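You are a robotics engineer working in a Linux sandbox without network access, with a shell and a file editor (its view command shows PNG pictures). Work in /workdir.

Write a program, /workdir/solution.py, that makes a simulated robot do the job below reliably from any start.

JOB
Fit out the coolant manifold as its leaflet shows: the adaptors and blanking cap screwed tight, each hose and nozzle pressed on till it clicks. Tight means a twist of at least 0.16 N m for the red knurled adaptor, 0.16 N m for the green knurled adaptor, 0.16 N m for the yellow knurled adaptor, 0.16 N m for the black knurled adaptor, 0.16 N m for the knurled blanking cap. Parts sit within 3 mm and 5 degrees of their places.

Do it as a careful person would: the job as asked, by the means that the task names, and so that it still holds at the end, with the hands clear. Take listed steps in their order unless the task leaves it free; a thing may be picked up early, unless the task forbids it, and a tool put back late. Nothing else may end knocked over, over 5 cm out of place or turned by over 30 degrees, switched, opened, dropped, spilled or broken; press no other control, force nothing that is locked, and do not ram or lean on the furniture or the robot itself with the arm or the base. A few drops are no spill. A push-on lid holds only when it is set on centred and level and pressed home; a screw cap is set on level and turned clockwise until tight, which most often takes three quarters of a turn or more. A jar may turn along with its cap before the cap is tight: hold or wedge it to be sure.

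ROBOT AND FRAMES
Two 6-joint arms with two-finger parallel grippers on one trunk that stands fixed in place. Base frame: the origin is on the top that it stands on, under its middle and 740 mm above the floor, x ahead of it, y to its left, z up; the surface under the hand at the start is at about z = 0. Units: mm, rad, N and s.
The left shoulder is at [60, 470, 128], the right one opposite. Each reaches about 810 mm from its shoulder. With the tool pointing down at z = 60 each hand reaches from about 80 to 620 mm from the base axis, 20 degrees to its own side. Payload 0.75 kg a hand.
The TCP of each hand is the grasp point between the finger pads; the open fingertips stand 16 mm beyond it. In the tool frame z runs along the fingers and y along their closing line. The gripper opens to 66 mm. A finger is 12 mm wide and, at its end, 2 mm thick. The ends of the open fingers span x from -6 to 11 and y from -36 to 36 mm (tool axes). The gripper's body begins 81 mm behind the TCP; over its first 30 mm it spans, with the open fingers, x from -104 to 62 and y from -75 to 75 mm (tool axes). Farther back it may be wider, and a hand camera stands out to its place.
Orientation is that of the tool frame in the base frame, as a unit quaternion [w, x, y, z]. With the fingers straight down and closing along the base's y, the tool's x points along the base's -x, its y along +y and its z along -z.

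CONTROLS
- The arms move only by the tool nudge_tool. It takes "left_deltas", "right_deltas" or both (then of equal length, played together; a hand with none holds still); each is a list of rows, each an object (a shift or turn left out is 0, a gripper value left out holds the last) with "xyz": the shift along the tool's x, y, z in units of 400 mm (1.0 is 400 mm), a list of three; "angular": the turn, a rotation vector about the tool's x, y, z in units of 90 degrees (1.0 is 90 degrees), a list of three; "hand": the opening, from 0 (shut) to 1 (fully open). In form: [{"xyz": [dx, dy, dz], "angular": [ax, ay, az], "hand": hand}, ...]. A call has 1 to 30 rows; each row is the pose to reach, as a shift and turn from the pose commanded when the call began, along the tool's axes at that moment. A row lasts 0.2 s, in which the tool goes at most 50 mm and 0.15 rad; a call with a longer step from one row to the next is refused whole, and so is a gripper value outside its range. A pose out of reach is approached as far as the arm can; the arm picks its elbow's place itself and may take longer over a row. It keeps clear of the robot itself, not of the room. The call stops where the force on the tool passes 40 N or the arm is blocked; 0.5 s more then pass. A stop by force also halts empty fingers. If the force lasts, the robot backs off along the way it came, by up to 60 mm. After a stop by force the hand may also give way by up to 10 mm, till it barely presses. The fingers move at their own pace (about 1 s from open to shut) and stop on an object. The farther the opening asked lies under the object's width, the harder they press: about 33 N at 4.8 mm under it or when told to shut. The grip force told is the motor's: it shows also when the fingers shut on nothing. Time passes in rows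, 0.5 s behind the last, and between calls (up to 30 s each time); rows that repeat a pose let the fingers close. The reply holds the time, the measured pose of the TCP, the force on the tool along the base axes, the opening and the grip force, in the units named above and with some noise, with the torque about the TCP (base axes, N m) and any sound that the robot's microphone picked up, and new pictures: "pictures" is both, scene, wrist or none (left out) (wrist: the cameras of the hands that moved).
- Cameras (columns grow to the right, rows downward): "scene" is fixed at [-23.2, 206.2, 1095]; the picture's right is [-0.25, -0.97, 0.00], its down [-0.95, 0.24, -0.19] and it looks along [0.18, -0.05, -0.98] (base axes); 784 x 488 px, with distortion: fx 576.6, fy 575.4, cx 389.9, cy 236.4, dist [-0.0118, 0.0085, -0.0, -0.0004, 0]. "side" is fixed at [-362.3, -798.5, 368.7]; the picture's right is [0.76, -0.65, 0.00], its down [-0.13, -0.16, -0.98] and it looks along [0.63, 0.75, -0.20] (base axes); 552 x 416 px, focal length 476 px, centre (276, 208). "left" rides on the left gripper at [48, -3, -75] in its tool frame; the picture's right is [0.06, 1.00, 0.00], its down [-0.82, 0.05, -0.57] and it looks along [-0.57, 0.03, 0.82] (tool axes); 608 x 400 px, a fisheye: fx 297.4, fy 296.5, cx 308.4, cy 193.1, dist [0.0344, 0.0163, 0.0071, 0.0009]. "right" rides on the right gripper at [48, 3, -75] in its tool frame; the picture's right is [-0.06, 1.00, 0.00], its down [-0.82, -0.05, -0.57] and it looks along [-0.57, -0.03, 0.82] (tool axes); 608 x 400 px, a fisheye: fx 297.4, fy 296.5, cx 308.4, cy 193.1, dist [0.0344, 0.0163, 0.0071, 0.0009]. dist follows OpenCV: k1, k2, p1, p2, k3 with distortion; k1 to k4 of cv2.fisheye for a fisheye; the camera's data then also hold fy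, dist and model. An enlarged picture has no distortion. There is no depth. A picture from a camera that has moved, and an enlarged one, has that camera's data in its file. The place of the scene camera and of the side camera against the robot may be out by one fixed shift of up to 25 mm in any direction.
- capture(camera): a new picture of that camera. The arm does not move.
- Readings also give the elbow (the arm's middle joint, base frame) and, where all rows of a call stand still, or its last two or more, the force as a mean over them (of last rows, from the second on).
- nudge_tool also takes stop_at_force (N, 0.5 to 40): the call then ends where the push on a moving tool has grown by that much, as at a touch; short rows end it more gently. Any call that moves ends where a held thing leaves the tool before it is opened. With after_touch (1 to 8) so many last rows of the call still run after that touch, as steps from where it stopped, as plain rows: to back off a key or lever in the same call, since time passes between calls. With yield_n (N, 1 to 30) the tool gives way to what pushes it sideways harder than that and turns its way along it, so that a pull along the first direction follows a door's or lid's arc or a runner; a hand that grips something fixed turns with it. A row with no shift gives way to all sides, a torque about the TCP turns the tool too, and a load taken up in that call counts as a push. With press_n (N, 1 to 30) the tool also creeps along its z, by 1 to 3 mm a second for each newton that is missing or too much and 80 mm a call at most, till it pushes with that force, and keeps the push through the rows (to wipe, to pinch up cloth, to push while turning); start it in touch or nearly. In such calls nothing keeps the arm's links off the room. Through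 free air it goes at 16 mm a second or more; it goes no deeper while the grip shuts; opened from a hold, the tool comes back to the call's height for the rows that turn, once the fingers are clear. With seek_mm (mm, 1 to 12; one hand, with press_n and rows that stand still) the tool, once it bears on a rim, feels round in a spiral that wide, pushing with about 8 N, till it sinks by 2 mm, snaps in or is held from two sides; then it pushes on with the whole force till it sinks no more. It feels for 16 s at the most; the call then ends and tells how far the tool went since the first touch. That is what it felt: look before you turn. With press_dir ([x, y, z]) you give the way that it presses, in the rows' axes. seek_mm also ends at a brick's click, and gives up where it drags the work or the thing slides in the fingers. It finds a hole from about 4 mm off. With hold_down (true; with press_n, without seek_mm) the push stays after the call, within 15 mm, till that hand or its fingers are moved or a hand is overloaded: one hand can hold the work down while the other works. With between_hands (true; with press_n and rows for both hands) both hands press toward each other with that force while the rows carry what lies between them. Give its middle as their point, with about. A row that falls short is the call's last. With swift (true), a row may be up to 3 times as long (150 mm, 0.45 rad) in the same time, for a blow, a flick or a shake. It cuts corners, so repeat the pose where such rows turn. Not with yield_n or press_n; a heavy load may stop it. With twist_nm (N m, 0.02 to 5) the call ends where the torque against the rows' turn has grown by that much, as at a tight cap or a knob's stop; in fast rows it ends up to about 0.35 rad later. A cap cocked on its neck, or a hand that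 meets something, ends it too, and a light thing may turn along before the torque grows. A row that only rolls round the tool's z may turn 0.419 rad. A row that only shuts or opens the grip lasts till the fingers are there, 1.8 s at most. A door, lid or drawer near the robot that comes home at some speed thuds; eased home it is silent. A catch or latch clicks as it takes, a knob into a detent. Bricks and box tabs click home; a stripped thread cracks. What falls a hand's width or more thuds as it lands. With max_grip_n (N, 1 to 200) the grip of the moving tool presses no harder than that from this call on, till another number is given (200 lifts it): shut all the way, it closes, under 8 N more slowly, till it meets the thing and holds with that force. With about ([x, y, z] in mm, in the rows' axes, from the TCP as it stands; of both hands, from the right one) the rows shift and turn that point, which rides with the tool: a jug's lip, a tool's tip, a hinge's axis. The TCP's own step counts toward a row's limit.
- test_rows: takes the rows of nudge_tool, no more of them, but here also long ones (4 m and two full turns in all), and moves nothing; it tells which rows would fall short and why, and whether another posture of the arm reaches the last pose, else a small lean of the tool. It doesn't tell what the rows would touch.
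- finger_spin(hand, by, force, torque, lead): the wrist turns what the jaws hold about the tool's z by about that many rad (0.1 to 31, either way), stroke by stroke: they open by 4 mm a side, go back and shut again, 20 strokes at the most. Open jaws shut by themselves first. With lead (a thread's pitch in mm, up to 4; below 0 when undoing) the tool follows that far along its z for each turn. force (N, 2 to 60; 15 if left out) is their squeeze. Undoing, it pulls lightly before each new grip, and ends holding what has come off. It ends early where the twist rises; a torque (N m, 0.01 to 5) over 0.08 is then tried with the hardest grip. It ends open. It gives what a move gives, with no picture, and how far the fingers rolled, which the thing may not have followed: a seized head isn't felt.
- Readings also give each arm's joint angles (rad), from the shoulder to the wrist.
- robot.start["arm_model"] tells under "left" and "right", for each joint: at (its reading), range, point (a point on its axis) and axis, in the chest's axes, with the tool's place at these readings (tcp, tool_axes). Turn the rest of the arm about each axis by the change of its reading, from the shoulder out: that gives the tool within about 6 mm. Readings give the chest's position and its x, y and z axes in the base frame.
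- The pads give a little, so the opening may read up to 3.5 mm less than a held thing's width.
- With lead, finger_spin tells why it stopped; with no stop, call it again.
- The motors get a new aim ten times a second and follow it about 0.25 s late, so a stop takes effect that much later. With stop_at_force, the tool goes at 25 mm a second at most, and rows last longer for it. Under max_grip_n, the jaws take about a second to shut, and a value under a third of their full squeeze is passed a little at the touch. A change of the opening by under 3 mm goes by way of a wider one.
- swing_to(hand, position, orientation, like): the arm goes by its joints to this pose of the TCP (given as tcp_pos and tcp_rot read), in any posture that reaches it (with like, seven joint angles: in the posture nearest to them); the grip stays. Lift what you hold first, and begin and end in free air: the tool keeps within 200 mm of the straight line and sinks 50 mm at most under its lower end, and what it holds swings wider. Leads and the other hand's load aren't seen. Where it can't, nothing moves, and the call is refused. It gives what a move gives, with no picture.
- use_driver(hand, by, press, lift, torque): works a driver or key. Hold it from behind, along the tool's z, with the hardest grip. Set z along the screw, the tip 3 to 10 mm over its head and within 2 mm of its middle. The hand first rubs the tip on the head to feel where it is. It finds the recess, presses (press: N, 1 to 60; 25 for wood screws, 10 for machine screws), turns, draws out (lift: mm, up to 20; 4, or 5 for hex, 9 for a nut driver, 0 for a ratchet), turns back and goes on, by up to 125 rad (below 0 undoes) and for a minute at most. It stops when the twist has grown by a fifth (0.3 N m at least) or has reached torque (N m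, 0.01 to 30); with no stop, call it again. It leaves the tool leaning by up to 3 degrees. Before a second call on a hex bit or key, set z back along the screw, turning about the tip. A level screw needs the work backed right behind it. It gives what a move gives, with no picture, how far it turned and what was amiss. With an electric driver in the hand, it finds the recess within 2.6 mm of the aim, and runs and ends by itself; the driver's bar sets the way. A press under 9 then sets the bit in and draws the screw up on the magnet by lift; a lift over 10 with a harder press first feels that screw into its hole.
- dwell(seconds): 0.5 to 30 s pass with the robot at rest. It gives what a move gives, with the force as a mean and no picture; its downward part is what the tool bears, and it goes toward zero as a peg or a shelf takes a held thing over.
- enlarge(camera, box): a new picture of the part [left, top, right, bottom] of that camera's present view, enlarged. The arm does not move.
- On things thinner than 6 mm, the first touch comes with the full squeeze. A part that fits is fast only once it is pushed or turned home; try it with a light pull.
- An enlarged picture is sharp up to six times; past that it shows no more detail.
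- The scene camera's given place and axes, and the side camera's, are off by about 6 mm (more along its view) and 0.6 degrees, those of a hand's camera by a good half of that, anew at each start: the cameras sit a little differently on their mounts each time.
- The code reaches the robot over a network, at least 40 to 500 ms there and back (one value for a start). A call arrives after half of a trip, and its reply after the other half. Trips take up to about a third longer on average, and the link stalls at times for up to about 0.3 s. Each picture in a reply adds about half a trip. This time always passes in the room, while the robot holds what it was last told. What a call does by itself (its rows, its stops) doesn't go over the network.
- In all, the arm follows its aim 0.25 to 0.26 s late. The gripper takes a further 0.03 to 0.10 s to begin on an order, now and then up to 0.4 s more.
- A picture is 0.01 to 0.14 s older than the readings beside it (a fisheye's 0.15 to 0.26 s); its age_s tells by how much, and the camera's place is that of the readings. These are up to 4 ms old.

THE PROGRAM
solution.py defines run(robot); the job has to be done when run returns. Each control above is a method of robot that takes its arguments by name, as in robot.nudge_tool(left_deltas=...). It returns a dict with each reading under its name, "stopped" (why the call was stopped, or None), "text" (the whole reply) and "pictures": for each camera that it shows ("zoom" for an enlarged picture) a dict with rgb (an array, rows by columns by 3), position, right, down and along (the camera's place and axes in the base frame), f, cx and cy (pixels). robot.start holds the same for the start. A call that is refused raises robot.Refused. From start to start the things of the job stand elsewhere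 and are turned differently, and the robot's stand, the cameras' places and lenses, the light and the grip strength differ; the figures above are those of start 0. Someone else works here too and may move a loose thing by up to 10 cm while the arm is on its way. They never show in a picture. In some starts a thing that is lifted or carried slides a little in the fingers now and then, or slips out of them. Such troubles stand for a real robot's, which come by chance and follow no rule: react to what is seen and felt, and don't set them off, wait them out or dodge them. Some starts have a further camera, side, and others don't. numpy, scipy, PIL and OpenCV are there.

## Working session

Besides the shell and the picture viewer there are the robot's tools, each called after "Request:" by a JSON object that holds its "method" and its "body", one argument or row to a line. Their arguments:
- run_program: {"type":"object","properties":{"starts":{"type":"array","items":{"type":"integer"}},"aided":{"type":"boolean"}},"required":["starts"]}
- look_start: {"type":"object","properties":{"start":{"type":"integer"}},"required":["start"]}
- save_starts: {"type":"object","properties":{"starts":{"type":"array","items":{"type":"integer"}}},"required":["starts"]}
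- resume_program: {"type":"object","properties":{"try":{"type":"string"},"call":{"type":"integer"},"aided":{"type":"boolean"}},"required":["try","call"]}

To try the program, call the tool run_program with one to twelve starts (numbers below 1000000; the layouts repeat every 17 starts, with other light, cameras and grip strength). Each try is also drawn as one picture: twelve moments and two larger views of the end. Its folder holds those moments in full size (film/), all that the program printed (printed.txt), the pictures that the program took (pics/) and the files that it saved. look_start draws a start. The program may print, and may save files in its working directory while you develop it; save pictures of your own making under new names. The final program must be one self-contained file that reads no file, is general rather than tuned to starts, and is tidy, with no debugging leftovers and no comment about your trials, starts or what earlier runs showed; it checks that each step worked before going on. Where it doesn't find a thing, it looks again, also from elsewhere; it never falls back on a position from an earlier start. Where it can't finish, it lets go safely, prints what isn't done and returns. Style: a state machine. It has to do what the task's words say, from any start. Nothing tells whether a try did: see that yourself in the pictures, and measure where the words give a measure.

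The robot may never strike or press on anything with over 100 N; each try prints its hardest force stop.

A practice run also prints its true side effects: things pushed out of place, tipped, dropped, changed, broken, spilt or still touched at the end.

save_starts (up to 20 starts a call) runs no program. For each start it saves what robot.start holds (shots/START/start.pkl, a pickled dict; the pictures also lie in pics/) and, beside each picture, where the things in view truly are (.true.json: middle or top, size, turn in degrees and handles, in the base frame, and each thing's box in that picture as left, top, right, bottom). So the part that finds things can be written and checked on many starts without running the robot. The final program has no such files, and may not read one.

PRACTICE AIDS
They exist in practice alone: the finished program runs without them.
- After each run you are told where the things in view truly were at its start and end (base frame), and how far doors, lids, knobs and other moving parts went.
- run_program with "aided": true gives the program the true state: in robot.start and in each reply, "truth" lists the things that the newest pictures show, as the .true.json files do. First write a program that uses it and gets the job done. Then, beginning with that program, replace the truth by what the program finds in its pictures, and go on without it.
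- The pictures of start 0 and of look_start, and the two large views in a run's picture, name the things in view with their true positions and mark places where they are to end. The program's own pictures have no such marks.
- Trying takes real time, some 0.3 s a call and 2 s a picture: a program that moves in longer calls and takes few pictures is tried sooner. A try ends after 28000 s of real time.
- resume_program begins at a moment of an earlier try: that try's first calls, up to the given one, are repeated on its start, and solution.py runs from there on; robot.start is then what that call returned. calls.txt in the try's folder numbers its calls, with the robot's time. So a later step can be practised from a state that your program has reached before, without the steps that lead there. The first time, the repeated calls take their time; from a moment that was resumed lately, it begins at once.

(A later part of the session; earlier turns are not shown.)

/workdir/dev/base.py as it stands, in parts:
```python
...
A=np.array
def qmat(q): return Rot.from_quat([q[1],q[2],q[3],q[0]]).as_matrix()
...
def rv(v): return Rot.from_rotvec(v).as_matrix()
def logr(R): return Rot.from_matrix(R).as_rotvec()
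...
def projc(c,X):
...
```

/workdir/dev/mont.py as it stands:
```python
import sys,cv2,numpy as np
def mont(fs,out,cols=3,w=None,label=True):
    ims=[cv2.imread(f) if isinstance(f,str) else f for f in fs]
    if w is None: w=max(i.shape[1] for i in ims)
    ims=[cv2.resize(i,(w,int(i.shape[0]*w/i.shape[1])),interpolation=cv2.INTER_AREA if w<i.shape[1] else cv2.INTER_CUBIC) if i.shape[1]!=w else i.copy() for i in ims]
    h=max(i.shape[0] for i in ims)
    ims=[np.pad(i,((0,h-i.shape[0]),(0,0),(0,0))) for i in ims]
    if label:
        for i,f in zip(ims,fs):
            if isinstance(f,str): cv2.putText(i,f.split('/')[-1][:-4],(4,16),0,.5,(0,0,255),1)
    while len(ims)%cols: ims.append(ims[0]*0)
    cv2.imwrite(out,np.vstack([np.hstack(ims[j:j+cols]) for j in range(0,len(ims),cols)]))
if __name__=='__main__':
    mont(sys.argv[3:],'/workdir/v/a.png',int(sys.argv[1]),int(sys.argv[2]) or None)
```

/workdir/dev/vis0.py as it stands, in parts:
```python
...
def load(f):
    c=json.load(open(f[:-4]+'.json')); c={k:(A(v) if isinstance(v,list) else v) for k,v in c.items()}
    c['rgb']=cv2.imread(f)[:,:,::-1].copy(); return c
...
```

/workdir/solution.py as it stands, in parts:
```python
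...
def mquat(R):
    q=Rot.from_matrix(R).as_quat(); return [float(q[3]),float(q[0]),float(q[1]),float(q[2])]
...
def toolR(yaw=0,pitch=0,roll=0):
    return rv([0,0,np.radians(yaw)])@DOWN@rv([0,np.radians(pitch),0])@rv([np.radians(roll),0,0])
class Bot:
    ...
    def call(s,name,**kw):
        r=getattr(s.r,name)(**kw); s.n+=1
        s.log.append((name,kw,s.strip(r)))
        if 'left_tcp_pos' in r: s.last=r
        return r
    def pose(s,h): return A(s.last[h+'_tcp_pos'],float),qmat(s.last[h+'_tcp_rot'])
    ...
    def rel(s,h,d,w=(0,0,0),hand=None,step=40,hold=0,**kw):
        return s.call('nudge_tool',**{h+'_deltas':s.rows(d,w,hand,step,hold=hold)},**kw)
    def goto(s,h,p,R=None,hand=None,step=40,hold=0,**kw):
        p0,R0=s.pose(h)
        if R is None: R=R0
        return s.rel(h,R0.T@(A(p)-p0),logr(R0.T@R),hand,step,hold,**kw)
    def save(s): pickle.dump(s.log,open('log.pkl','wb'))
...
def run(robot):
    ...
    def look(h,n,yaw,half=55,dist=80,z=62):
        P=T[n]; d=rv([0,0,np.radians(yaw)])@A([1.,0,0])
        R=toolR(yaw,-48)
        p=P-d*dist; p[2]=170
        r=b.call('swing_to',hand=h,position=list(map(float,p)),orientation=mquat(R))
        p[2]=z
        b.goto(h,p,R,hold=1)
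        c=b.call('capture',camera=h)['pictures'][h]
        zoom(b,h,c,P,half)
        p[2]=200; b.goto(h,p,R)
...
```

```bash
cd /workdir; cat > dev/an5.py <<'E'
import sys; sys.path.insert(0,'/workdir/dev')
from vis0 import *
J=[0,1,3,4,5,6]
def fk(m,q):
    R=np.eye(3); t=np.zeros(3); ax=[];pt=[]
    for k,j in enumerate(J):
        a=A(m['axis'][j]); a=a/np.linalg.norm(a); p=A(m['point'][j])+[0,0,128.2]
        ax.append(R@a); pt.append(R@p+t)
        Q=rv(a*(q[k]-m['at'][j])); t=t+R@(p-Q@p); R=R@Q
    return R@(A(m['tcp'])+[0,0,128.2])+t,R@A(m['tool_axes']).T,A(ax),A(pt)
for d in sys.argv[1:]:
  st0,out=pickle.load(open(d+'/poses.pkl','rb'))
  for h in ('left','right'):
    m=st0['arm_model'][h]; O=[o for o in out if o[0]==h]
    rows=[];ys=[];Ws=[];fe=[];he=[]
    for _,st,p0,R0,x,med,H in O:
        q=A(st[h+'_joint angles'])[J]; p,R,ax,pt=fk(m,q)
        Rt=qmat(st[h+'_tcp_rot']); fe.append(np.r_[p-st[h+'_tcp_pos'],np.degrees(logr(R@Rt.T))]); he.append(np.r_[Rt.T@(p0-st[h+'_tcp_pos']),np.degrees(logr(Rt.T@R0))])
        Jc=np.vstack([np.cross(ax,p0-pt).T,ax.T])
        he6=np.zeros((6,6)); he6[:3,:3]=R; he6[3:,3:]=R
        com=pt[4]+R[:,2]*80
        tau=A([np.cross(com-pt[k],[0,0,-1])@ax[k] for k in range(6)])/400
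        rows.append(np.c_[Jc,he6,Jc*tau]); ys.append(x); C=np.linalg.inv(H)*.3**2*10+np.diag([.2**2]*3+[.0005**2]*3); Ws.append(np.linalg.cholesky(np.linalg.inv(C)).T)
    print(d,h,'fk err',np.abs(fe).max(0),'handeye',np.mean(he,0),np.std(he,0))
    for flex in (1e-6,.02):
        sg=A([.04]*6+[4]*3+[.007]*3+[flex]*6)
        Am=np.vstack([W@r for W,r in zip(Ws,rows)]+[np.diag(1/sg)]); b=np.concatenate([W@y for W,y in zip(Ws,ys)]+[sg*0])
        s=np.linalg.lstsq(Am,b,rcond=None)[0]; res=A([y-r@s for y,r in zip(ys,rows)])
        print('  off',np.degrees(s[:6]),'he',s[6:9],np.degrees(s[9:12]),'flex',np.degrees(s[12:]))
        print('  res rms',res[:,:3].std(0),np.degrees(res[:,3:].std(0)),'chi',np.sqrt(np.mean((Am@s-b)**2)))
    if '5' in d[-1]:
        qp=None
        for e,r,o in zip(res,rows,O):
            q=A(o[1][h+'_joint angles'])[J]
            print('     ',e[:3],np.degrees(e[3:]),np.degrees(np.linalg.solve(r[:,:6],e)),'' if qp is None else np.sign(q-qp).astype(int)); qp=q
E
python3 dev/an5.py runs/004_start5 runs/004_start3
```

```text
runs/004_start5 left fk err [0.82 0.55 0.59 0.14 0.09 0.12] handeye [ 48.38  -3.07 -74.83 -28.04 -26.39  83.62] [0.21 0.3  0.23 0.09 0.05 0.04]
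  off [-1.33 -0.47  0.26  3.3   0.1  -3.6 ] he [ 3.25  2.38 -2.81] [ 0.02 -0.04  0.03] flex [-0.  0.  0.  0.  0.  0.]
  res rms [0.83 0.56 0.62] [0.11 0.16 0.05] chi 1.1232896547862585
  off [-1.31 -0.9  -0.23  3.28  0.17 -3.58] he [ 2.92  2.37 -2.02] [0.04 0.04 0.04] flex [-0.    0.31  0.65  0.97  1.23  0.  ]
  res rms [0.78 0.62 0.62] [0.13 0.14 0.05] chi 1.0090205985722094
      [ 1.96 -0.56  1.06] [ 0.07  0.34 -0.02] [-0.28  0.41 -0.73  0.26  0.56 -0.25] 
      [1.01 0.41 0.8 ] [-0.01  0.19 -0.08] [-0.17  0.09 -0.25  0.16  0.26 -0.19] [ 1  1 -1  1  1 -1]
      [0.27 0.72 0.24] [-0.11  0.09 -0.03] [-0.11 -0.13  0.12  0.12 -0.06 -0.14] [-1 -1  1 -1 -1 -1]
      [1.24 0.31 0.47] [-0.    0.22 -0.05] [-0.21  0.11 -0.21  0.2   0.26 -0.21] [-1  1 -1  1 -1  1]
      [ 0.28  0.82 -0.56] [-0.17 -0.05 -0.04] [-0.12 -0.15  0.26  0.03 -0.29 -0.12] [-1 -1  1 -1  1 -1]
      [ 0.64  1.87 -1.14] [-0.37  0.15 -0.05] [-0.26 -0.64  1.3   0.35 -0.87 -0.25] [ 1  1 -1  1  1  1]
      [-0.45  0.52 -0.13] [-0.07 -0.03  0.01] [ 0.01 -0.2   0.34  0.01 -0.21 -0.  ] [ 1 -1  1  1 -1  1]
      [-1.66 -0.83  0.74] [ 0.21 -0.23  0.1 ] [ 0.28 -0.07  0.03 -0.25  0.16  0.38] [-1 -1  1 -1 -1 -1]
      [ 0.07  0.8  -0.46] [-0.22 -0.02  0.03] [-0.13 -0.18  0.29  0.12 -0.29 -0.06] [ 1 -1  1  1 -1  1]
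      [ 0.04  0.37 -0.4 ] [-0.07 -0.05  0.05] [-0.05 -0.09  0.18  0.02 -0.18  0.03] [-1  1 -1  1  1 -1]
      [-0.33  0.03  0.08] [ 0.02 -0.08 -0.02] [ 0.06 -0.03  0.03 -0.07 -0.    0.05] [ 1 -1  1  1 -1  1]
      [ 0.02  0.39 -0.07] [-0.08  0.05 -0.01] [-0.06 -0.06  0.11  0.09 -0.07 -0.09] [-1 -1  1  1 -1  1]
      [ 0.59  0.89 -0.49] [-0.27  0.2   0.06] [-0.18 -1.59  3.19  0.46 -1.69  0.25] [ 1  1 -1 -1  1 -1]
      [-0.05  0.94 -0.38] [-0.13  0.02 -0.04] [-0.06 -0.23  0.37  0.07 -0.26 -0.07] [ 1 -1  1 -1 -1  1]
      [ 0.63 -0.2  -0.91] [ 0.05 -0.01 -0.03] [-0.04  0.12  0.02 -0.07 -0.1  -0.08] [-1 -1 -1  1  1  1]
      [0.46 0.09 0.63] [-0.1   0.09 -0.02] [-0.09 -0.   -0.09  0.11  0.04 -0.11] [ 1  1 -1  1 -1  1]
runs/004_start5 right fk err [0.68 0.57 0.94 0.12 0.12 0.19] handeye [ 48.47   2.43 -75.17 -26.92 -28.51  90.19] [0.55 0.38 0.33 0.08 0.06 0.06]
  off [ 0.62  0.79 -0.09 -1.67 -0.56  4.07] he [-0.53  3.44 -2.2 ] [0.18 0.15 0.07] flex [ 0. -0.  0. -0. -0. -0.]
  res rms [0.78 0.8  0.7 ] [0.16 0.13 0.04] chi 1.0430937398261755
  off [ 0.62  0.99 -0.55 -1.67 -0.59  4.06] he [-0.45  3.38 -2.65] [0.15 0.09 0.07] flex [ 0.   -0.11  0.65 -1.82 -1.67 -0.  ]
  res rms [0.76 0.79 0.62] [0.15 0.13 0.04] chi 0.9683928471453992
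      [ 0.16 -0.35 -0.53] [0.12 0.03 0.06] [-0.05 -0.25  0.53  0.09 -0.38 -0.05] 
      [0.14 0.3  0.03] [-0.04  0.04 -0.03] [-0.01  0.09 -0.14  0.02  0.1   0.04] [ 1 -1  1  1 -1  1]
      [-1.63 -1.45 -1.93] [ 0.31 -0.23 -0.03] [ 0.13 -0.57  1.01 -0.05 -0.82  0.19] [-1 -1  1 -1  1 -1]
      [-0.7   0.25 -0.55] [ 0.01 -0.13 -0.03] [ 0.1  -0.21  0.45 -0.11 -0.34  0.05] [-1  1 -1  1  1  1]
      [0.28 1.06 0.67] [-0.22  0.07 -0.1 ] [ 0.02  0.34 -0.59 -0.03  0.5   0.04] [ 1 -1  1 -1 -1 -1]
      [-1.88  1.35 -0.57] [-0.24 -0.4   0.02] [ 0.39  0.05 -0.07 -0.49 -0.02  0.3 ] [-1  1 -1  1  1  1]
      [ 0.69 -1.03 -0.2 ] [0.08 0.09 0.05] [-0.14 -0.2   0.34  0.11 -0.21 -0.17] [ 1 -1  1 -1 -1 -1]
      [-0.73  0.87  0.17] [-0.13 -0.12  0.03] [ 0.17  0.31 -0.61 -0.18  0.35  0.09] [-1  1 -1  1  1  1]
      [-0.25  0.52  0.2 ] [-0.11 -0.1  -0.01] [ 0.07  0.17 -0.32 -0.12  0.21  0.08] [ 1 -1  1 -1 -1 -1]
      [-0.82  1.09 -0.27] [-0.16 -0.13 -0.04] [ 0.2   0.17 -0.26 -0.17  0.15  0.24] [-1 -1  1  1 -1  1]
      [-1.24  0.79  0.18] [-0.12 -0.14 -0.03] [ 0.19  0.15 -0.32 -0.12  0.19  0.22] [-1  1 -1  1  1 -1]
      [ 0.57 -0.23 -0.1 ] [0.08 0.1  0.  ] [-0.09 -0.02  0.06  0.11 -0.06 -0.07] [-1  1 -1  0 -1 -1]
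      [-0.38  0.73  0.72] [-0.17  0.04  0.02] [ 0.1   0.21 -0.44 -0.05  0.4   0.04] [-1 -1  1 -1 -1 -1]
      [ 0.72 -0.83 -0.64] [ 0.13 -0.03 -0.08] [-0.13 -0.21  0.45  0.02 -0.37 -0.04] [ 1  1  1  1 -1  1]
      [-0.37  0.24  0.17] [-0.05 -0.1  -0.04] [ 0.07  0.01 -0.07 -0.1   0.05  0.13] [ 1 -1  1  1 -1  1]
      [-0.2   0.64  0.5 ] [-0.19 -0.04  0.02] [ 0.08  0.37 -0.73 -0.15  0.51 -0.04] [-1  1 -1 -1  1 -1]
runs/004_start3 left fk err [0.45 0.51 0.64 0.16 0.08 0.09] handeye [ 48.01  -2.47 -74.98 -28.14 -26.42  83.61] [0.44 0.22 0.41 0.09 0.07 0.05]
  off [-0.1  -0.13 -0.21  0.96 -0.17 -0.07] he [ 0.36  4.53 10.47] [0.46 0.   0.02] flex [ 0.  0. -0.  0.  0. -0.]
  res rms [2.42 1.21 1.92] [0.22 0.43 0.16] chi 2.08361881628539
  off [-0.13 -0.68  2.51  1.   -0.21 -0.12] he [-0.01  4.24 10.65] [ 0.38  0.07 -0.01] flex [-0.    0.34 -3.47  0.44  4.79  0.  ]
  res rms [2.23 1.21 1.75] [0.19 0.39 0.16] chi 1.6867324246241826
runs/004_start3 right fk err [0.59 0.55 0.73 0.16 0.14 0.19] handeye [ 48.51   3.38 -75.28 -26.9  -28.57  90.14] [0.44 0.44 0.23 0.07 0.08 0.04]
  off [-0.96  0.05 -0.13  1.26  1.06  0.35] he [-2.26 -1.16  6.51] [0.19 0.01 0.03] flex [ 0.  0. -0. -0.  0.  0.]
  res rms [0.9  0.74 0.71] [0.13 0.19 0.08] chi 1.222667694725021
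  off [-0.96 -0.01 -0.14  1.26  1.06  0.34] he [-2.28 -1.15  6.47] [ 0.18 -0.    0.03] flex [ 0.    0.05  0.03 -0.57 -0.08  0.01]
  res rms [0.9  0.72 0.72] [0.14 0.19 0.08] chi 1.2190566241296608
```

```bash
cd /workdir; cat > dev/kin.py <<'E'
from base import *
UP,FORE,TOOL,BEND=305.9,300.,200.,.196
def shoulder(h): return A([60,470. if h=='left' else -470.,128.2])
def sgn(h): return A([-1,1,1,-1,1,-1.]) if h=='left' else np.ones(6)
def Rz(a): return rv([0,0,a])
def Ry(a): return rv([0,a,0])
def fk(h,q):
    q=q*sgn(h); B=Rz(q[0]); F=B@Ry(q[1]+q[2])
    w=shoulder(h)+B@Ry(q[1]+BEND)@[0,0,UP]+F[:,2]*FORE
    R=F@Rz(q[3])@Ry(q[4])@Rz(q[5])
    return w+R[:,2]*TOOL,R
def ik(h,p,R):
    w=p-R[:,2]*TOOL-shoulder(h); q0=np.arctan2(w[1],w[0]); r=np.hypot(w[0],w[1]); d=np.linalg.norm(w)
    e=np.arccos(np.clip((d*d-UP**2-FORE**2)/(2*UP*FORE),-1,1))
    a=np.arctan2(r,w[2])-np.arctan2(FORE*np.sin(e),UP+FORE*np.cos(e))
    M=(Rz(q0)@Ry(a+e)).T@R
    return A([q0,a-BEND,e+BEND,np.arctan2(M[1,2],M[0,2]),np.arccos(M[2,2]),np.arctan2(M[2,1],-M[2,0])])*sgn(h)
E
cat > dev/an6.py <<'E'
import sys; sys.path.insert(0,'/workdir/dev')
from kin import *
np.set_printoptions(precision=1,suppress=True,linewidth=170)
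log=pickle.load(open(sys.argv[1]+'/log.pkl','rb')); J=[0,1,3,4,5,6]
for h in ('left','right'):
    s=log[0][2]; p,R=A(s[h+'_tcp_pos']),qmat(s[h+'_tcp_rot']); qp=A(s[h+'_joint angles'])[J]
    for name,kw,r in log:
        if h+'_deltas' in kw:
            row=kw[h+'_deltas'][-1]; p=p+R@A(row['xyz'])*400; R=R@rv(A(row['angular'])*np.pi/2)
            q=A(r[h+'_joint angles'])[J]; pm,Rm=A(r[h+'_tcp_pos']),qmat(r[h+'_tcp_rot'])
            qm=ik(h,pm,Rm)
            print(h,'ikerr',np.abs(qm-q).max().round(3),'cmd-meas mrad',(ik(h,p,R)-qm)*1000,np.sign(q-qp).astype(int),p-pm,'reach' if 'reach' in r['text'] else ''); qp=q
            if 'reach' in r['text']: break
E
python3 dev/an6.py runs/004_start5; python3 dev/an6.py runs/004_start3 | head -12
```

```text
left ikerr 0.001 cmd-meas mrad [-0.6  5.6  6.9  0.7 -8.1 -0.5] [ 1  1  1 -1 -1  1] [ 1.2 -0.8 -3.7] 
left ikerr 0.002 cmd-meas mrad [ -3.2   2.2 -10.1   9.4  -5.2  -0.3] [ 1  1 -1  1 -1  1] [ 1.  -3.   2.1] 
left ikerr 0.001 cmd-meas mrad [-1.3 -4.4 -1.5 12.8 -4.3 -9.3] [ 1  1 -1  1  1 -1] [-1.5 -1.4  2.6] 
left ikerr 0.002 cmd-meas mrad [ -6.  -27.9  10.1   8.1  -8.9  -7.6] [-1 -1  1 -1 -1 -1] [-0.5  2.9  8. ] 
left ikerr 0.002 cmd-meas mrad [-2.4 -4.3  1.1 14.6  1.3 -2.6] [-1  1 -1  1 -1  1] [-1.8 -0.2  2.4] 
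left ikerr 0.002 cmd-meas mrad [ -9.6 -15.5   2.3   5.7  -1.8 -11.3] [-1 -1  1 -1  1 -1] [0.6 2.7 4.4] 
left ikerr 0.003 cmd-meas mrad [-1.4 -2.4 -5.1 11.2 -1.9  2.2] [ 1  1 -1  1  1  1] [-0.8 -1.4  2.9] 
left ikerr 0.003 cmd-meas mrad [ -2.5 -30.2  13.2  16.1  -6.3  -0. ] [ 1 -1  1  1 -1  1] [-3.1  1.3 10.5] 
left ikerr 0.003 cmd-meas mrad [ -6.3 -28.5  11.6   3.9 -10.2  -7.6] [-1 -1  1 -1 -1 -1] [0.1 3.  8.6] 
left ikerr 0.001 cmd-meas mrad [ -1.3 -22.1   8.5   6.9  -6.4   4.4] [ 1 -1  1  1 -1  1] [-2.3  1.4  5.6] 
left ikerr 0.001 cmd-meas mrad [-7.7  2.5 -7.8  3.8  1.7 -7. ] [-1  1 -1  1  1 -1] [2.4 0.9 1. ] 
left ikerr 0.002 cmd-meas mrad [-2.3 -3.  -0.7  9.7  0.6  3.6] [ 1 -1  1  1 -1  1] [-1.  -0.1  1.2] 
left ikerr 0.001 cmd-meas mrad [ -6.4 -20.    5.8  13.3  -5.7  -2.4] [-1 -1  1  1 -1  1] [-0.7  0.9  6.6] 
left ikerr 0.012 cmd-meas mrad [   2.8   34.9  -77.6   -8.    27.2 -101.3] [ 1  1 -1 -1  1 -1] [ 4.6 -6.9  5.4] reach
right ikerr 0.002 cmd-meas mrad [ -2.2  -1.7 -13.5   5.9   6.2   4.7] [ 1 -1 -1 -1  1  1] [0.2 0.8 4.5] 
right ikerr 0.002 cmd-meas mrad [ -2.1 -11.4   8.1  12.3  -8.3  -2.5] [ 1  1 -1 -1  1 -1] [-1.2  0.3  3.2] 
right ikerr 0.003 cmd-meas mrad [ -1.4 -31.7   6.5  16.6  -6.8  -1.5] [ 1 -1  1  1 -1  1] [-3.2 -0.7 13. ] 
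right ikerr 0.002 cmd-meas mrad [ -8.7 -25.5   8.8  10.4  -3.  -11.7] [-1 -1  1 -1  1 -1] [-1.  -4.   6.5] 
right ikerr 0.005 cmd-meas mrad [ -14.4  198.  -360.6   91.2  183.2  153.2] [-1  1 -1  1  1  1] [ 5.6 14.3 -0.1] reach
left ikerr 0.001 cmd-meas mrad [  1.2 -10.6   9.2   2.1  -2.6   1.6] [ 1 -1  1  0  1  1] [-2.5  0.8  0.4] 
left ikerr 0.002 cmd-meas mrad [ -6.6   5.1 -16.1  12.4   1.4   0.4] [ 1  1 -1  1 -1  1] [ 1.8 -2.7  2.8] 
left ikerr 0.0 cmd-meas mrad [-1.3  2.1 -8.8 12.2  4.  -7.2] [ 1  1 -1  1  1 -1] [-1.2 -1.5  2. ] 
left ikerr 0.001 cmd-meas mrad [ -5.7 -22.4  10.8   5.9  -9.   -3.9] [-1 -1  1 -1 -1 -1] [-0.1  2.7  5.6] 
left ikerr 0.001 cmd-meas mrad [-1.8 -3.1  8.5 12.5 -4.5  0.2] [-1  1 -1  1 -1  1] [-1.8  0.1 -0.5] 
left ikerr 0.002 cmd-meas mrad [ -5.8 -17.7   5.2   4.   -0.2  -8.3] [-1 -1  1 -1  1 -1] [-0.8  2.8  4.5] 
left ikerr 0.004 cmd-meas mrad [ 0.1 -8.3  8.2  7.1 -6.3  6.3] [ 1  1 -1  1  1  1] [-1.6 -0.2  1.9] 
left ikerr 0.002 cmd-meas mrad [ -1.1 -29.9  14.5  12.1  -9.3   0.4] [ 1 -1  1  1 -1  1] [-2.8  1.1  9.8] 
left ikerr 0.001 cmd-meas mrad [  1.9 -20.9   7.    3.4  -7.3  -2.2] [-1 -1  1 -1 -1 -1] [-1.8 -0.2  6.7] 
left ikerr 0.002 cmd-meas mrad [  5.  -21.    5.3   5.5  -4.3   3.3] [ 1 -1  1  1 -1  1] [-3.6 -0.3  6.2] 
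left ikerr 0.002 cmd-meas mrad [-5.6  0.5 -3.3  3.9 -1.1 -8.6] [-1  1 -1  1  1 -1] [1.5 0.6 0.5] 
left ikerr 0.001 cmd-meas mrad [-4.3 -4.9 -3.1 12.1 -1.3 -2.3] [ 1 -1  1  1 -1  1] [-0.5 -0.5  2.3] 
```

```bash
cd /workdir; cat > dev/e4.py <<'E'
import sys; sys.path.insert(0,'/workdir/dev')
from kin import *
np.set_printoptions(precision=1,suppress=True,linewidth=170)
def run(robot):
    b=Bot(robot); out=open('out.txt','w'); h='left'
    def P(*a): print(*a,file=out)
    R=toolR(0); p=A([260,60,140.])
    b.goto(h,[280,300,250],R)
    cmd=[p.copy(),R]
    def swing(p,R):
        cmd[:]=[p.copy(),R]; r=b.call('swing_to',hand=h,position=list(map(float,p)),orientation=mquat(R)); rep('swing',r)
    def rep(tag,r):
        pm,Rm=b.pose(h); P(tag,'err',pm-cmd[0],'lag',(ik(h,*cmd)-ik(h,pm,Rm))*1000,'F',r[h+'_force'],r['time'])
    def path(qs,tag):
        rows=[]
        for q in qs:
            pp,RR=fk(h,q); rows.append({'xyz':list(map(float,cmd[1].T@(pp-cmd[0])/400)),'angular':list(map(float,logr(cmd[1].T@RR)/(np.pi/2)))})
        r=b.call('nudge_tool',left_deltas=rows); cmd[:]=[pp,RR]; rep(tag,r)
    swing(p+[0,0,80],R); swing(p,R)
    rep('dwell',b.call('dwell',seconds=2))
    for j,st in ((0,.003),(1,.008),(2,.006),(3,.004),(4,.004)):
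        for s in (1,1,1,1,1,-1,-1,-1,-1,-1):
            q=ik(h,*cmd); q[j]+=s*st; path([q],f'j{j} {s}')
    D=A([.004,.016,.011,.006,.006,.006])
    for k in range(5):
        q=ik(h,p+np.random.default_rng(k).uniform(-10,10,3),R)
        path([q]+[q+D*a*A([1,1,-1,1,1,1]) for a in (1.5,-1.3,1.15,-1,.85,-.7,.55)]+[q],'dither')
    for k in range(5):
        t=p+np.random.default_rng(k).uniform(-2,2,3)
        path([ik(h,t+[0,0,z],R)+A([1,0,0,1,0,1])*D*z/8 for z in (20,20,14,8,4,1,0)],'approach')
    swing(p+[0,3,0],R); swing(p+[0,3,40],R); swing(p+[0,3,0],R)
    out.close(); b.save()
E
cp dev/e4.py solution.py
```

```text
(no output)
```

Request:
{"method": "run_program", "body": {
  "starts": [5]
}}

```text
start 5: the program ran to its end; ended at 93 s after 67 calls; force stops 0; side effects: none; picture: runs/007_start5/film.png
truly, at the start (base frame, mm): red knurled adaptor middle [180.0, -31.0, 16.0], turned 19.0 degrees; longest hose middle [369.0, -126.0, 60.0], turned -87.0 degrees; cone nozzle middle [481.0, -232.0, 18.0], turned -171.0 degrees; green knurled adaptor middle [270.0, 383.0, 16.0], turned -107.0 degrees; medium hose middle [450.0, 9.0, 30.0], turned 29.0 degrees; needle nozzle middle [292.0, 103.0, 25.0], turned -14.0 degrees; yellow knurled adaptor middle [465.0, 133.0, 16.0], turned -59.0 degrees; short hose middle [237.0, 144.0, 22.0], turned 83.0 degrees; flare nozzle middle [414.0, 89.0, 18.0], turned 130.0 degrees; black knurled adaptor middle [225.0, 188.0, 16.0], turned -36.0 degrees; long hose middle [227.0, 55.0, 39.0], turned -53.0 degrees; stub nozzle middle [214.0, -249.0, 11.0], turned 14.0 degrees; knurled blanking cap middle [173.0, 207.0, 9.0], turned 150.0 degrees; brass bush middle [375.0, -415.0, 26.0], turned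 -90.0 degrees; wheel arbor middle [455.0, -335.0, 104.0], turned -90.0 degrees; knurled nut middle [455.0, -415.0, 20.0], turned -90.0 degrees
truly, at the end (base frame, mm): red knurled adaptor middle [180.0, -31.0, 16.0], turned 19.0 degrees; longest hose middle [369.0, -126.0, 60.0], turned -87.0 degrees; cone nozzle middle [481.0, -232.0, 18.0], turned -171.0 degrees; green knurled adaptor middle [270.0, 383.0, 16.0], turned -107.0 degrees; medium hose middle [450.0, 9.0, 30.0], turned 29.0 degrees; needle nozzle middle [292.0, 103.0, 25.0], turned -14.0 degrees; yellow knurled adaptor middle [465.0, 133.0, 16.0], turned -59.0 degrees; short hose middle [237.0, 144.0, 22.0], turned 83.0 degrees; flare nozzle middle [414.0, 89.0, 18.0], turned 130.0 degrees; black knurled adaptor middle [225.0, 188.0, 16.0], turned -36.0 degrees; long hose middle [227.0, 55.0, 39.0], turned -53.0 degrees; stub nozzle middle [214.0, -249.0, 11.0], turned 14.0 degrees; knurled blanking cap middle [173.0, 207.0, 9.0], turned 150.0 degrees; brass bush middle [375.0, -415.0, 26.0], turned -90.0 degrees; wheel arbor middle [455.0, -335.0, 104.0], turned -90.0 degrees; knurled nut middle [455.0, -415.0, 20.0], turned -90.0 degrees
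```

```bash
cd /workdir; cat runs/007*/out.txt
```

```text
swing err [-0.4  1.4 -7.2] lag [ -1.   -4.7 -17.1   3.5   5.6   3.3] F [-3.9, 7.1, -4.0] 3.4
swing err [-0.1  0.3 -2.1] lag [-0.7 -5.8  1.8  1.7 -4.1  1.1] F [1.1, -0.6, 3.0] 4.8
dwell err [-0.3  0.8 -3.3] lag [ 0.2 -5.2 -3.1 -0.1 -0.6  2.2] F [-0.3, -0.7, 2.2] 7.8
j0 1 err [ 0.8  1.6 -3.7] lag [ 2.8 -5.9 -3.4  0.8 -1.4 -0.3] F [0.9, -3.4, 3.1] 8.9
j0 1 err [ 1.5  1.9 -3.9] lag [ 4.4 -6.1 -3.8  0.8 -0.8 -1.8] F [0.5, -2.5, 2.4] 10.0
j0 1 err [ 2.3  2.4 -4.2] lag [ 7.3 -6.6 -4.1 -1.  -0.9  0.4] F [-1.2, 1.8, 0.5] 11.1
j0 1 err [ 1.5  2.2 -5.2] lag [ 4.4 -7.3 -6.3  1.6  1.1  0.1] F [-1.9, 2.6, 0.1] 12.2
j0 1 err [ 0.5  1.1 -6.1] lag [ 2.4 -9.1 -6.6 -1.1  4.1 -0.4] F [1.1, -4.0, 2.5] 13.3
j0 -1 err [-1.2  0.9 -7.2] lag [ -1.4  -9.2 -10.1  -0.2   6.    0.6] F [0.1, -2.5, 1.4] 14.4
j0 -1 err [-2.3  1.1 -7.2] lag [ -4.2  -9.4 -10.    1.5   2.3  -1.5] F [-1.3, 4.6, -1.2] 15.5
j0 -1 err [-3.2  1.  -7.3] lag [ -6.5  -9.6 -10.    2.4   0.8  -2.9] F [-0.3, 0.7, -0.1] 16.6
j0 -1 err [-3.   1.1 -7.3] lag [ -5.9  -9.6 -10.    2.4   0.8  -1.3] F [-1.0, 1.8, 0.1] 17.7
j0 -1 err [-2.7  1.2 -7.1] lag [-5.3 -9.5 -9.4  2.5  0.1 -1.7] F [-1.3, 1.7, 0.1] 18.9
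j1 1 err [-1.4  2.2 -5.5] lag [ -1.8  -5.1 -10.7   2.5   0.5   3.7] F [-2.7, 5.6, -0.3] 20.0
j1 1 err [-1.3  1.4 -2.3] lag [-1.8  1.  -9.5  1.6  3.   1.9] F [-0.3, -0.6, 1.5] 21.2
j1 1 err [-1.5  1.5 -5.7] lag [-0.9 -7.  -8.9 -1.3  1.4  1.4] F [-2.5, 5.0, -0.5] 22.3
j1 1 err [-1.6  1.7 -4.7] lag [ -1.6  -2.6 -12.2   0.5   4.7   0.3] F [-2.4, 3.5, 0.5] 23.4
j1 1 err [-1.5  1.6 -3.8] lag [-0.5 -2.5 -9.4 -2.3  1.9 -0.1] F [-0.8, 2.7, 0.7] 24.6
j1 -1 err [-1.3  2.  -7.9] lag [ -1.1 -11.9  -8.7   1.3  -0.2   0.7] F [-1.5, 1.5, -0.1] 25.7
j1 -1 err [ -1.4   1.9 -11.5] lag [ -1.4 -20.1  -8.4   1.3  -0.3   0.4] F [1.9, -2.7, -1.2] 26.9
j1 -1 err [ -1.4   1.8 -15.1] lag [ -1.1 -27.1  -9.6   0.4   1.7   0.8] F [1.9, -7.0, 0.0] 28.1
j1 -1 err [ -1.7   2.3 -18.3] lag [ -1.  -34.4  -9.1  -0.5  -2.2   1.1] F [0.5, -2.6, -4.5] 29.2
j1 -1 err [ -1.4   2.5 -17.9] lag [ -0.9 -35.3  -6.5   1.3  -6.5   0.8] F [1.4, -3.2, -2.2] 30.4
j2 1 err [ -0.5   0.6 -14.6] lag [ -0.4 -30.8  -2.3  -0.4  -1.2   1.7] F [3.8, -8.7, -0.2] 31.5
j2 1 err [ -0.2  -0.6 -13.1] lag [ -0.8 -29.8   1.6  -0.4  -0.    1.3] F [3.5, -7.7, 0.0] 32.6
j2 1 err [ -0.7   0.3 -14.7] lag [ -0.9 -29.6  -4.6  -0.5   3.    1.2] F [5.1, -9.0, -0.2] 33.7
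j2 1 err [ -0.3  -0.7 -13.2] lag [ -1.2 -28.4  -1.2  -0.5   4.4   0.9] F [3.7, -7.9, -0.1] 34.8
j2 1 err [ -0.4  -0.2 -12.4] lag [ -0.3 -27.2  -0.8  -1.4   1.6   1.9] F [2.8, -4.8, -0.8] 35.9
j2 -1 err [ -0.7   1.7 -14. ] lag [ -0.4 -26.6  -7.1   1.3   0.4   1.3] F [0.8, -2.3, -1.5] 37.0
j2 -1 err [ -1.4   2.9 -15.5] lag [ -0.5 -26.8 -12.1   1.3  -0.4   1.2] F [0.7, -0.4, -2.1] 38.1
j2 -1 err [ -2.1   3.8 -16.5] lag [ -0.6 -26.4 -15.8   0.4  -1.2   1.3] F [0.6, -0.5, -2.4] 39.2
j2 -1 err [ -1.3   2.3 -14.4] lag [ -0.3 -27.3  -7.2  -0.4  -4.2   1.8] F [2.4, -4.0, -0.7] 40.6
j2 -1 err [ -1.6   2.8 -15. ] lag [ -0.3 -26.4 -10.4  -0.4  -3.5   1.8] F [-1.7, 1.3, -2.8] 41.7
j3 1 err [ -0.8   2.9 -14.6] lag [ -0.7 -25.  -11.1   4.5  -1.5   1.2] F [0.4, 1.4, -3.1] 42.9
j3 1 err [ -0.9   3.1 -14.2] lag [ -0.9 -25.4  -9.2   4.9  -4.7   1.7] F [-0.2, 0.1, -2.4] 44.0
j3 1 err [ -1.1   2.8 -13.8] lag [ -1.7 -23.7 -10.4   5.2  -2.5  -0.5] F [0.5, -0.5, -2.7] 45.1
j3 1 err [ -0.9   2.6 -13.6] lag [ -1.3 -24.7  -8.3   4.7  -3.6   0.7] F [0.8, 0.2, -2.0] 46.2
j3 1 err [ -0.6   2.2 -13.7] lag [ -0.4 -25.   -8.1   3.3  -1.7   0.6] F [3.3, -5.5, -0.2] 47.4
j3 -1 err [ -1.4   1.8 -13.5] lag [ -0.3 -23.8  -9.2  -1.6   0.1   2.8] F [1.2, -3.0, -0.2] 48.5
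j3 -1 err [ -1.6   1.6 -13.3] lag [  0.1 -23.2  -9.5  -3.7   0.6   2.9] F [-0.7, -1.6, -1.4] 49.6
j3 -1 err [ -2.2   1.6 -12.9] lag [ -0.2 -21.5 -10.7  -5.9   1.    2.3] F [0.0, -0.6, -2.3] 50.7
j3 -1 err [ -2.    1.3 -12.6] lag [ -1.1 -21.8  -9.2  -3.6   0.6   2.3] F [1.0, 0.5, -1.1] 51.9
j3 -1 err [ -2.3   1.1 -12.3] lag [ -0.6 -23.1  -6.1  -6.6  -2.9   2.6] F [0.6, -0.8, -0.7] 53.0
j4 1 err [ -1.9   0.4 -12.1] lag [ -0.6 -23.   -5.6  -6.6   0.5   2.6] F [1.6, -5.3, 0.7] 54.2
j4 1 err [ -0.2   0.9 -11.9] lag [  0.2 -21.9  -6.7   0.6   3.5   2.1] F [-0.7, -0.3, -1.3] 55.3
j4 1 err [ -0.6   1.1 -12. ] lag [  0.4 -21.4  -8.   -1.2   2.9   2.6] F [0.2, 0.5, -1.5] 56.5
j4 1 err [ -0.3   0.4 -11.9] lag [  0.4 -21.3  -7.7  -1.2   6.6   2.6] F [1.9, -4.6, 0.4] 57.6
j4 1 err [ -0.4   0.8 -11.7] lag [  0.1 -21.4  -7.1  -0.4   3.8   2.1] F [1.7, -2.3, -1.9] 58.7
j4 -1 err [ -0.8   1.6 -11.6] lag [  0.2 -21.   -7.4  -0.4  -0.3   2.2] F [-0.8, 0.2, -0.8] 59.8
j4 -1 err [ -0.8   2.4 -11.5] lag [ -0.3 -21.7  -6.    2.3  -6.    1.3] F [1.1, -1.8, 0.0] 61.0
j4 -1 err [ -0.3   1.4 -11.3] lag [ -0.7 -20.4  -6.9   3.3   1.4   0.7] F [1.6, -4.5, 0.9] 62.1
j4 -1 err [ -0.7   2.  -11.2] lag [ -0.2 -21.1  -5.5   1.5  -4.2   1.5] F [0.9, -1.2, -0.4] 63.3
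j4 -1 err [ -1.1   2.6 -11.1] lag [ -0.3 -21.4  -4.8   1.5  -8.7   1.4] F [-2.9, 4.1, -1.7] 64.4
dither err [ -0.8   1.2 -10.9] lag [ -1.2 -20.5  -5.1   1.6  -0.4  -1.5] F [2.8, -5.8, 0.9] 67.1
dither err [ -1.6   0.9 -12.3] lag [ -2.  -23.8  -5.6  -1.   -0.1  -1.7] F [0.3, -1.7, -1.4] 69.8
dither err [ -1.7   0.9 -10.2] lag [ -2.7 -17.   -8.2   0.3   1.   -2.7] F [0.3, 0.5, -0.9] 72.5
dither err [ -0.9   1.4 -11.9] lag [ -0.6 -21.1  -7.8  -0.    0.3  -0.6] F [-1.7, 1.6, -2.7] 75.2
dither err [ -1.2   0.3 -11.5] lag [ -2.1 -22.2  -4.5   0.2  -0.1  -0.1] F [0.3, -1.1, -1.3] 77.9
approach err [ -1.3  -0.6 -10.3] lag [ -0.3 -25.5   4.6  -6.7  -6.8  -5.1] F [2.9, -7.1, 1.3] 80.2
approach err [-1.7 -0.7 -8.6] lag [ -2.4 -21.6   4.2  -3.9  -6.7  -3.8] F [2.5, -5.2, 1.8] 82.6
approach err [-2.1 -0.1 -7.3] lag [ -2.6 -15.   -1.4  -3.9  -3.2   0. ] F [1.7, -5.4, 1.7] 84.9
approach err [-1.5  0.4 -6.9] lag [ -1.4 -15.6   0.6  -3.   -6.5   3.1] F [1.5, -4.8, 1.4] 87.2
approach err [-1.9 -0.4 -5.5] lag [ -2.1 -14.2   3.2  -4.7  -6.9  -3.3] F [0.0, -3.4, 2.4] 89.6
swing err [ -1.6   0.  -10.8] lag [ -0.7 -24.8   1.4  -5.7  -6.1  -1.7] F [3.6, -6.5, 1.7] 90.7
swing err [ -2.2   0.8 -18.6] lag [ -1.  -29.8 -17.3  -5.8   4.2  -2.7] F [0.6, 0.1, -3.7] 92.0
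swing err [-1.1  0.  -6.2] lag [ -1.3 -15.1   2.2  -2.   -5.8  -3. ] F [1.4, -3.9, 2.1] 93.3
```

```bash
cd /workdir; python3 - <<'E'
import sys; sys.path.insert(0,'dev')
from vis0 import *
ims=[]
for f in ['runs/005_start5/pics/011_left.png','runs/005_start5/pics/017_left.png','runs/005_start5/pics/035_left.png','runs/005_start5/pics/008_right.png']:
    im=cv2.imread(f)[100:400,110:510]; im=(255*(im/255.)**.55).astype(np.uint8)
    ims.append(cv2.resize(im,None,fx=2,fy=2,interpolation=cv2.INTER_CUBIC))
mont(ims,'v/a.png',2)
log=pickle.load(open('runs/005_start5/log.pkl','rb'))
print([(r['left_opening']) for n,k,r in log if 'left_opening' in r])
E
```

```text
[66.0, 66.0, 66.0, 66.0, 66.0, 66.0, 29.9, 29.9, 66.0, 0.0, 0.0, 66.0, 66.0]
```

View /workdir/v/a.png

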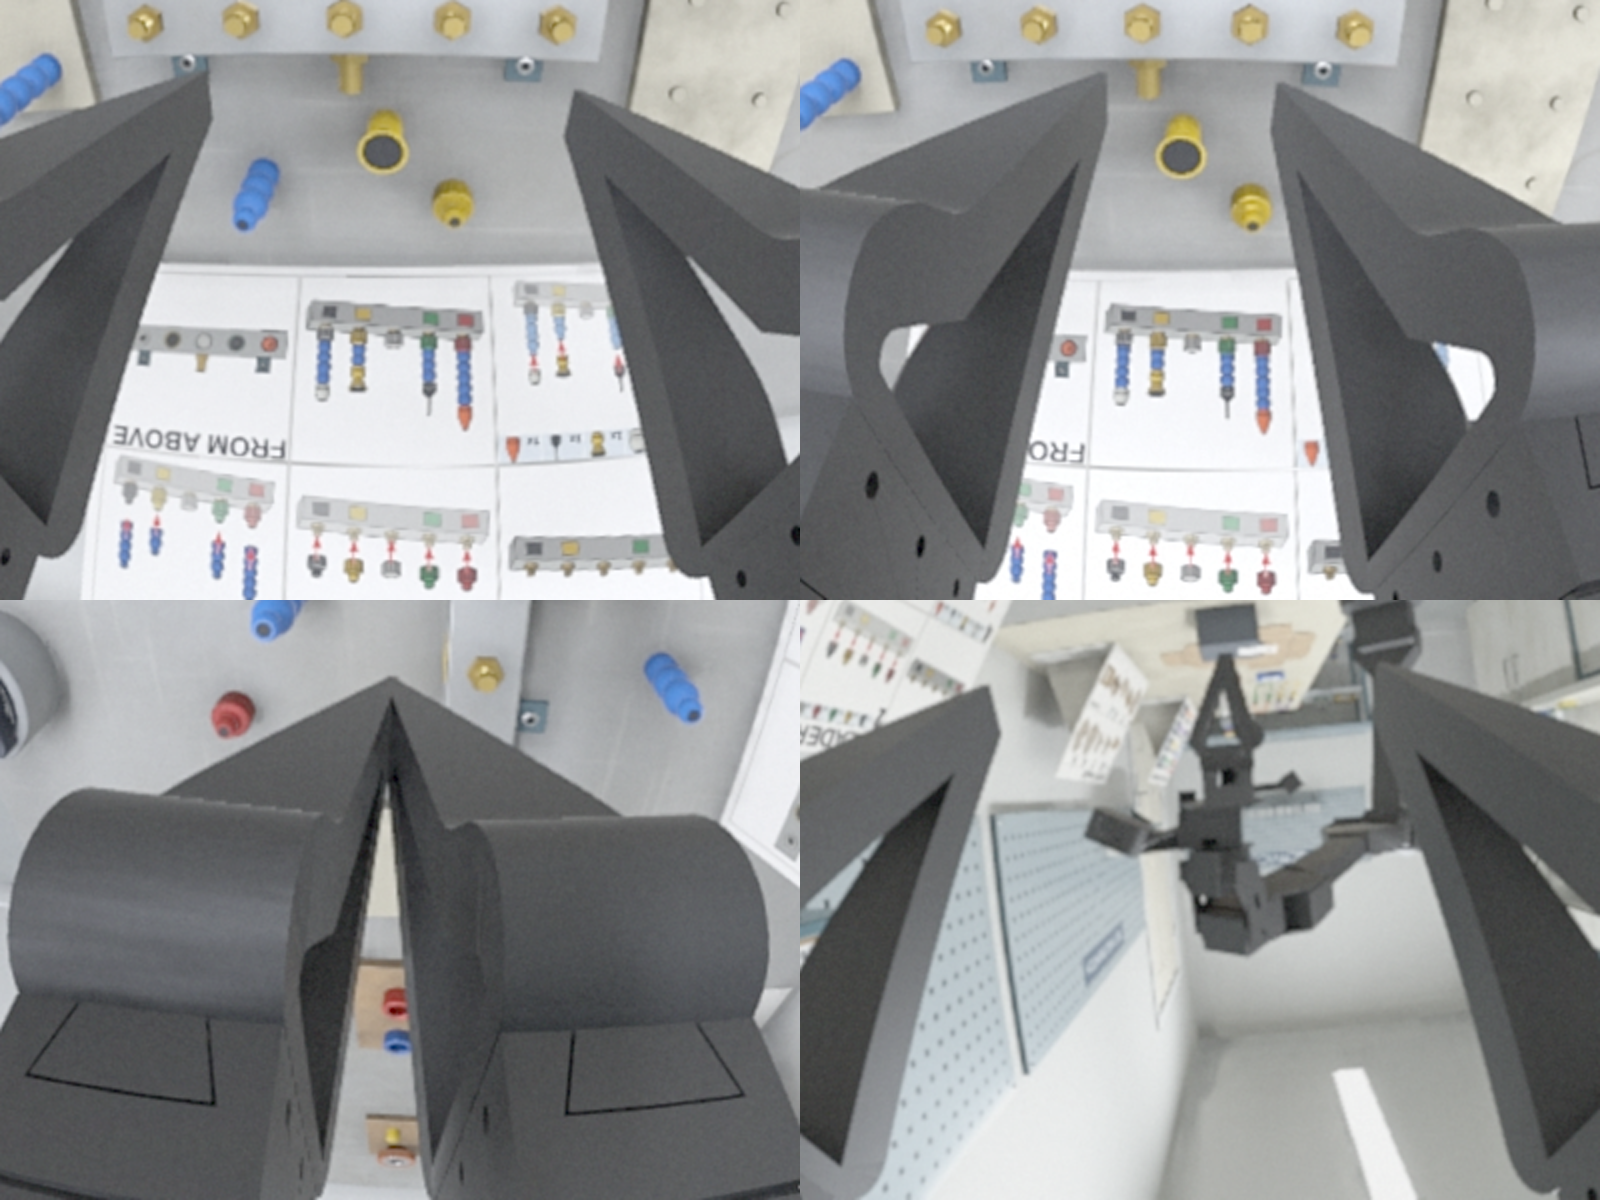

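```bash
cd /workdir; cat > dev/an7.py <<'E'
import sys; sys.path.insert(0,'/workdir/dev')
from vis0 import *
from scipy.sparse import lil_matrix
def nominal(h):
    s=1 if h=='left' else -1
    log=pickle.load(open('runs/004_start5/poses.pkl','rb'))[1]
    L=[(qmat(st[h+'_tcp_rot']).T@(p0-st[h+'_tcp_pos']),qmat(st[h+'_tcp_rot']).T@R0) for hh,st,p0,R0,*_ in log if hh==h]
    return A([48,-3.*s,-75]),Rot.from_matrix([l[1] for l in L]).mean().as_matrix()
NOM={h:nominal(h) for h in ('left','right')}
print(NOM)
V=[]
for s in range(17):
    for h in NOM: V.append((load(f'shots/{s}/pics/000_{h}.png'),h,66.,(s,h)))
for f,o in (('017_left',29.9),('023_left',29.9),('011_left',66.),('029_left',66.),('035_left',0.)): V.append((load(f'runs/005_start5/pics/{f}.png'),'left',o,(5,'left')))
keys=sorted({v[3] for v in V})
# model: near-inner tip, far-inner tip, far-inner base, near-outer tip, outer base
m0=A([6,0,16, -6,0,16, -22,3,-45, 6,2,16, 14,16,-20.])
def segs(m,o):
    m=m.reshape(5,3); P=[];D=[]
    for s in (-1,1):
        for a,b,n,t0,t1 in ((0,1,8,.15,.85),(1,2,24,.03,.9),(3,4,20,.04,.9)):
            t=np.linspace(t0,t1,n)[:,None]; p=m[a]+(m[b]-m[a])*t+[0,o/2,0]; P.append(p*[1,s,1]); D.append(np.tile((m[b]-m[a])*[1,s,1]*s*(1 if a<3 else -1),(n,1)))
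    return np.vstack(P),np.vstack(D)
def pr(v,x,P):
    p,R=NOM[v[1]]; return projc(v[0],(P-p-x[:3])@(rv(x[3:])@R))
G=[]
for v in V:
    g=cv2.GaussianBlur(cv2.cvtColor(v[0]['rgb'],cv2.COLOR_RGB2GRAY).astype(np.float32),(0,0),.7); G.append((cv2.Sobel(g,-1,1,0)/8,cv2.Sobel(g,-1,0,1)/8))
def nrm(v,x,m):
    P,D=segs(m,v[2]); u=pr(v,x,P); t=pr(v,x,P+.01*D)-u; n=np.stack([-t[:,1],t[:,0]],1); return u,n/np.linalg.norm(n,axis=1)[:,None]
def resp(i,q,n):
    q=q.astype(np.float32); a,b=[cv2.remap(g,q[...,0],q[...,1],cv2.INTER_LINEAR) for g in G[i]]; return a*n[:,:1]+b*n[:,1:]
# seed the model from hand-picked corners
x5=A([3.1,2.4,-2.4,0,0,0])
obs=[(66,-1,0,213.5,136),(66,-1,1,216,159),(66,-1,2,150,367.5),(66,1,0,397.5,145.5),(66,1,1,392.5,168.5),(66,1,2,444,382.5),(29.9,-1,0,262.5,136),(29.9,-1,1,263.5,159),(29.9,-1,2,214,380),(29.9,1,0,349,141.5),(29.9,1,1,346,164.5),(29.9,1,2,380,387.5),(66,-1,3,208,136.5),(66,-1,4,110,171.5),(66,1,4,510,194),(29.9,1,4,455,196),(29.9,-1,4,155,177)]
v=V[-3]
r=least_squares(lambda m:np.r_[np.concatenate([(pr(v,x5,(m.reshape(5,3)[k]+[0,o/2,0])*[1,s,1])-[a,b])*(1 if k<4 else .3) for o,s,k,a,b in obs]),(m-m0)*.05],m0); m=r.x; print(m.reshape(5,3),r.fun[:34])
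m1=m.copy()
X={k:np.zeros(6) for k in keys}
S=np.stack(np.meshgrid(*[np.arange(-12,12.1,1.5)]*3),-1).reshape(-1,3)
for i,v in enumerate(V[:34]):
    u,n=nrm(v,np.zeros(6),m); P,_=segs(m,66); p,R=NOM[v[1]]
    q=projc(v[0],(P[:,None]-p-S)@R); X[v[3]][:3]=S[np.clip(resp(i,q,n),0,10).mean(0).argmax()]
for sg in (3,2,1.5,1,1):
    M=[]
    for i,v in enumerate(V):
        u,n=nrm(v,X[v[3]],m); t=np.arange(-3*sg,3*sg+.1,.1); g=resp(i,u[:,None]+n[:,None]*t[:,None],n); k=(g*np.exp(-t**2/8/sg**2)).argmax(1); M.append((u+n*t[k,None],n,g.max(1)>6))
    def res(y):
        m=y[:15]; XX=y[15:].reshape(-1,6)
        return np.concatenate([((pr(v,XX[keys.index(v[3])],segs(m,v[2])[0])-a)*n).sum(1)*ok for v,(a,n,ok) in zip(V,M)]+[(m-m1)*.2,(XX/[4,4,4,.006,.006,.006]).ravel()*.5])
    r=least_squares(res,np.r_[m,np.concatenate([X[k] for k in keys])],loss='soft_l1',f_scale=.5,x_scale='jac',max_nfev=8); m=r.x[:15]; X=dict(zip(keys,r.x[15:].reshape(-1,6)))
    print(np.median(abs(r.fun)))
print(m.reshape(5,3)); XX=A([X[k] for k in keys]); print('mean',XX.mean(0),'std',XX[:,:3].std(0),np.degrees(XX[:,3:].std(0)))
for k in keys:
    if k[0] in (3,5): print(k,X[k][:3],np.degrees(X[k][3:]))
print(np.abs(XX[:,:3]).max(0))
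ims=[]
for v in (V[0],V[6],V[-5],V[-1]):
    im=cv2.resize(v[0]['rgb'][:,:,::-1],None,fx=2,fy=2)
    for q in nrm(v,X[v[3]],m)[0]: cv2.circle(im,tuple(np.round((q*2+.5)*16).astype(int)),20,(0,255,0),-1,cv2.LINE_AA,4)
    ims.append(im[200:,220:1020])
mont(ims,'v/a.png',2)
E
time python3 dev/an7.py
```

```text
{'left': (array([ 48.,  -3., -75.]), array([[ 0.06, -0.82, -0.57],
       [ 1.  ,  0.05,  0.03],
       [-0.  , -0.57,  0.82]])), 'right': (array([ 48.,   3., -75.]), array([[-0.06, -0.82, -0.57],
       [ 1.  , -0.05, -0.03],
       [-0.  , -0.58,  0.82]]))}
[[  7.64   0.2   17.74]
 [ -1.55   0.08  17.28]
 [-25.17   5.9  -52.59]
 [  7.46   0.8   17.1 ]
 [  9.51  26.34 -13.81]] [-3.46 -0.65 -3.46 -0.63 -5.56  1.93 -3.02 -0.51 -2.98 -1.11 -4.8  -2.1  -3.03  0.72 -3.31  1.16 -4.58  0.4  -3.43 -0.27 -3.71 -0.15 -5.23 -1.03 -0.    0.   -3.4   0.92
 -2.97  0.16 -1.68 -1.36 -1.27 -0.12]
0.25384369813434093
0.20371324949062997
0.1809927692484785
0.14767243405320885
0.15413146072824985
[[  7.57  -0.15  16.17]
 [ -1.4   -0.35  15.58]
 [-24.97   5.9  -52.95]
 [  8.36   0.03  17.  ]
 [ 14.84  13.45 -14.82]]
mean [-0.42  0.39  0.58 -0.    0.   -0.  ] std [2.37 2.26 3.5 ] [0.27 0.18 0.19]
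(3, 'left') [-0.23  3.16  9.9 ] [-0.05 -0.03 -0.15]
(3, 'right') [-2.7  -0.93  6.93] [0.28 0.1  0.2 ]
(5, 'left') [ 3.06  0.75 -3.51] [-0.33  0.04 -0.1 ]
(5, 'right') [-0.73  2.68  1.24] [0.24 0.23 0.07]
[6.21 4.72 9.9 ]
real	0m38.486s
user	0m44.078s
sys	0m0.270s
```

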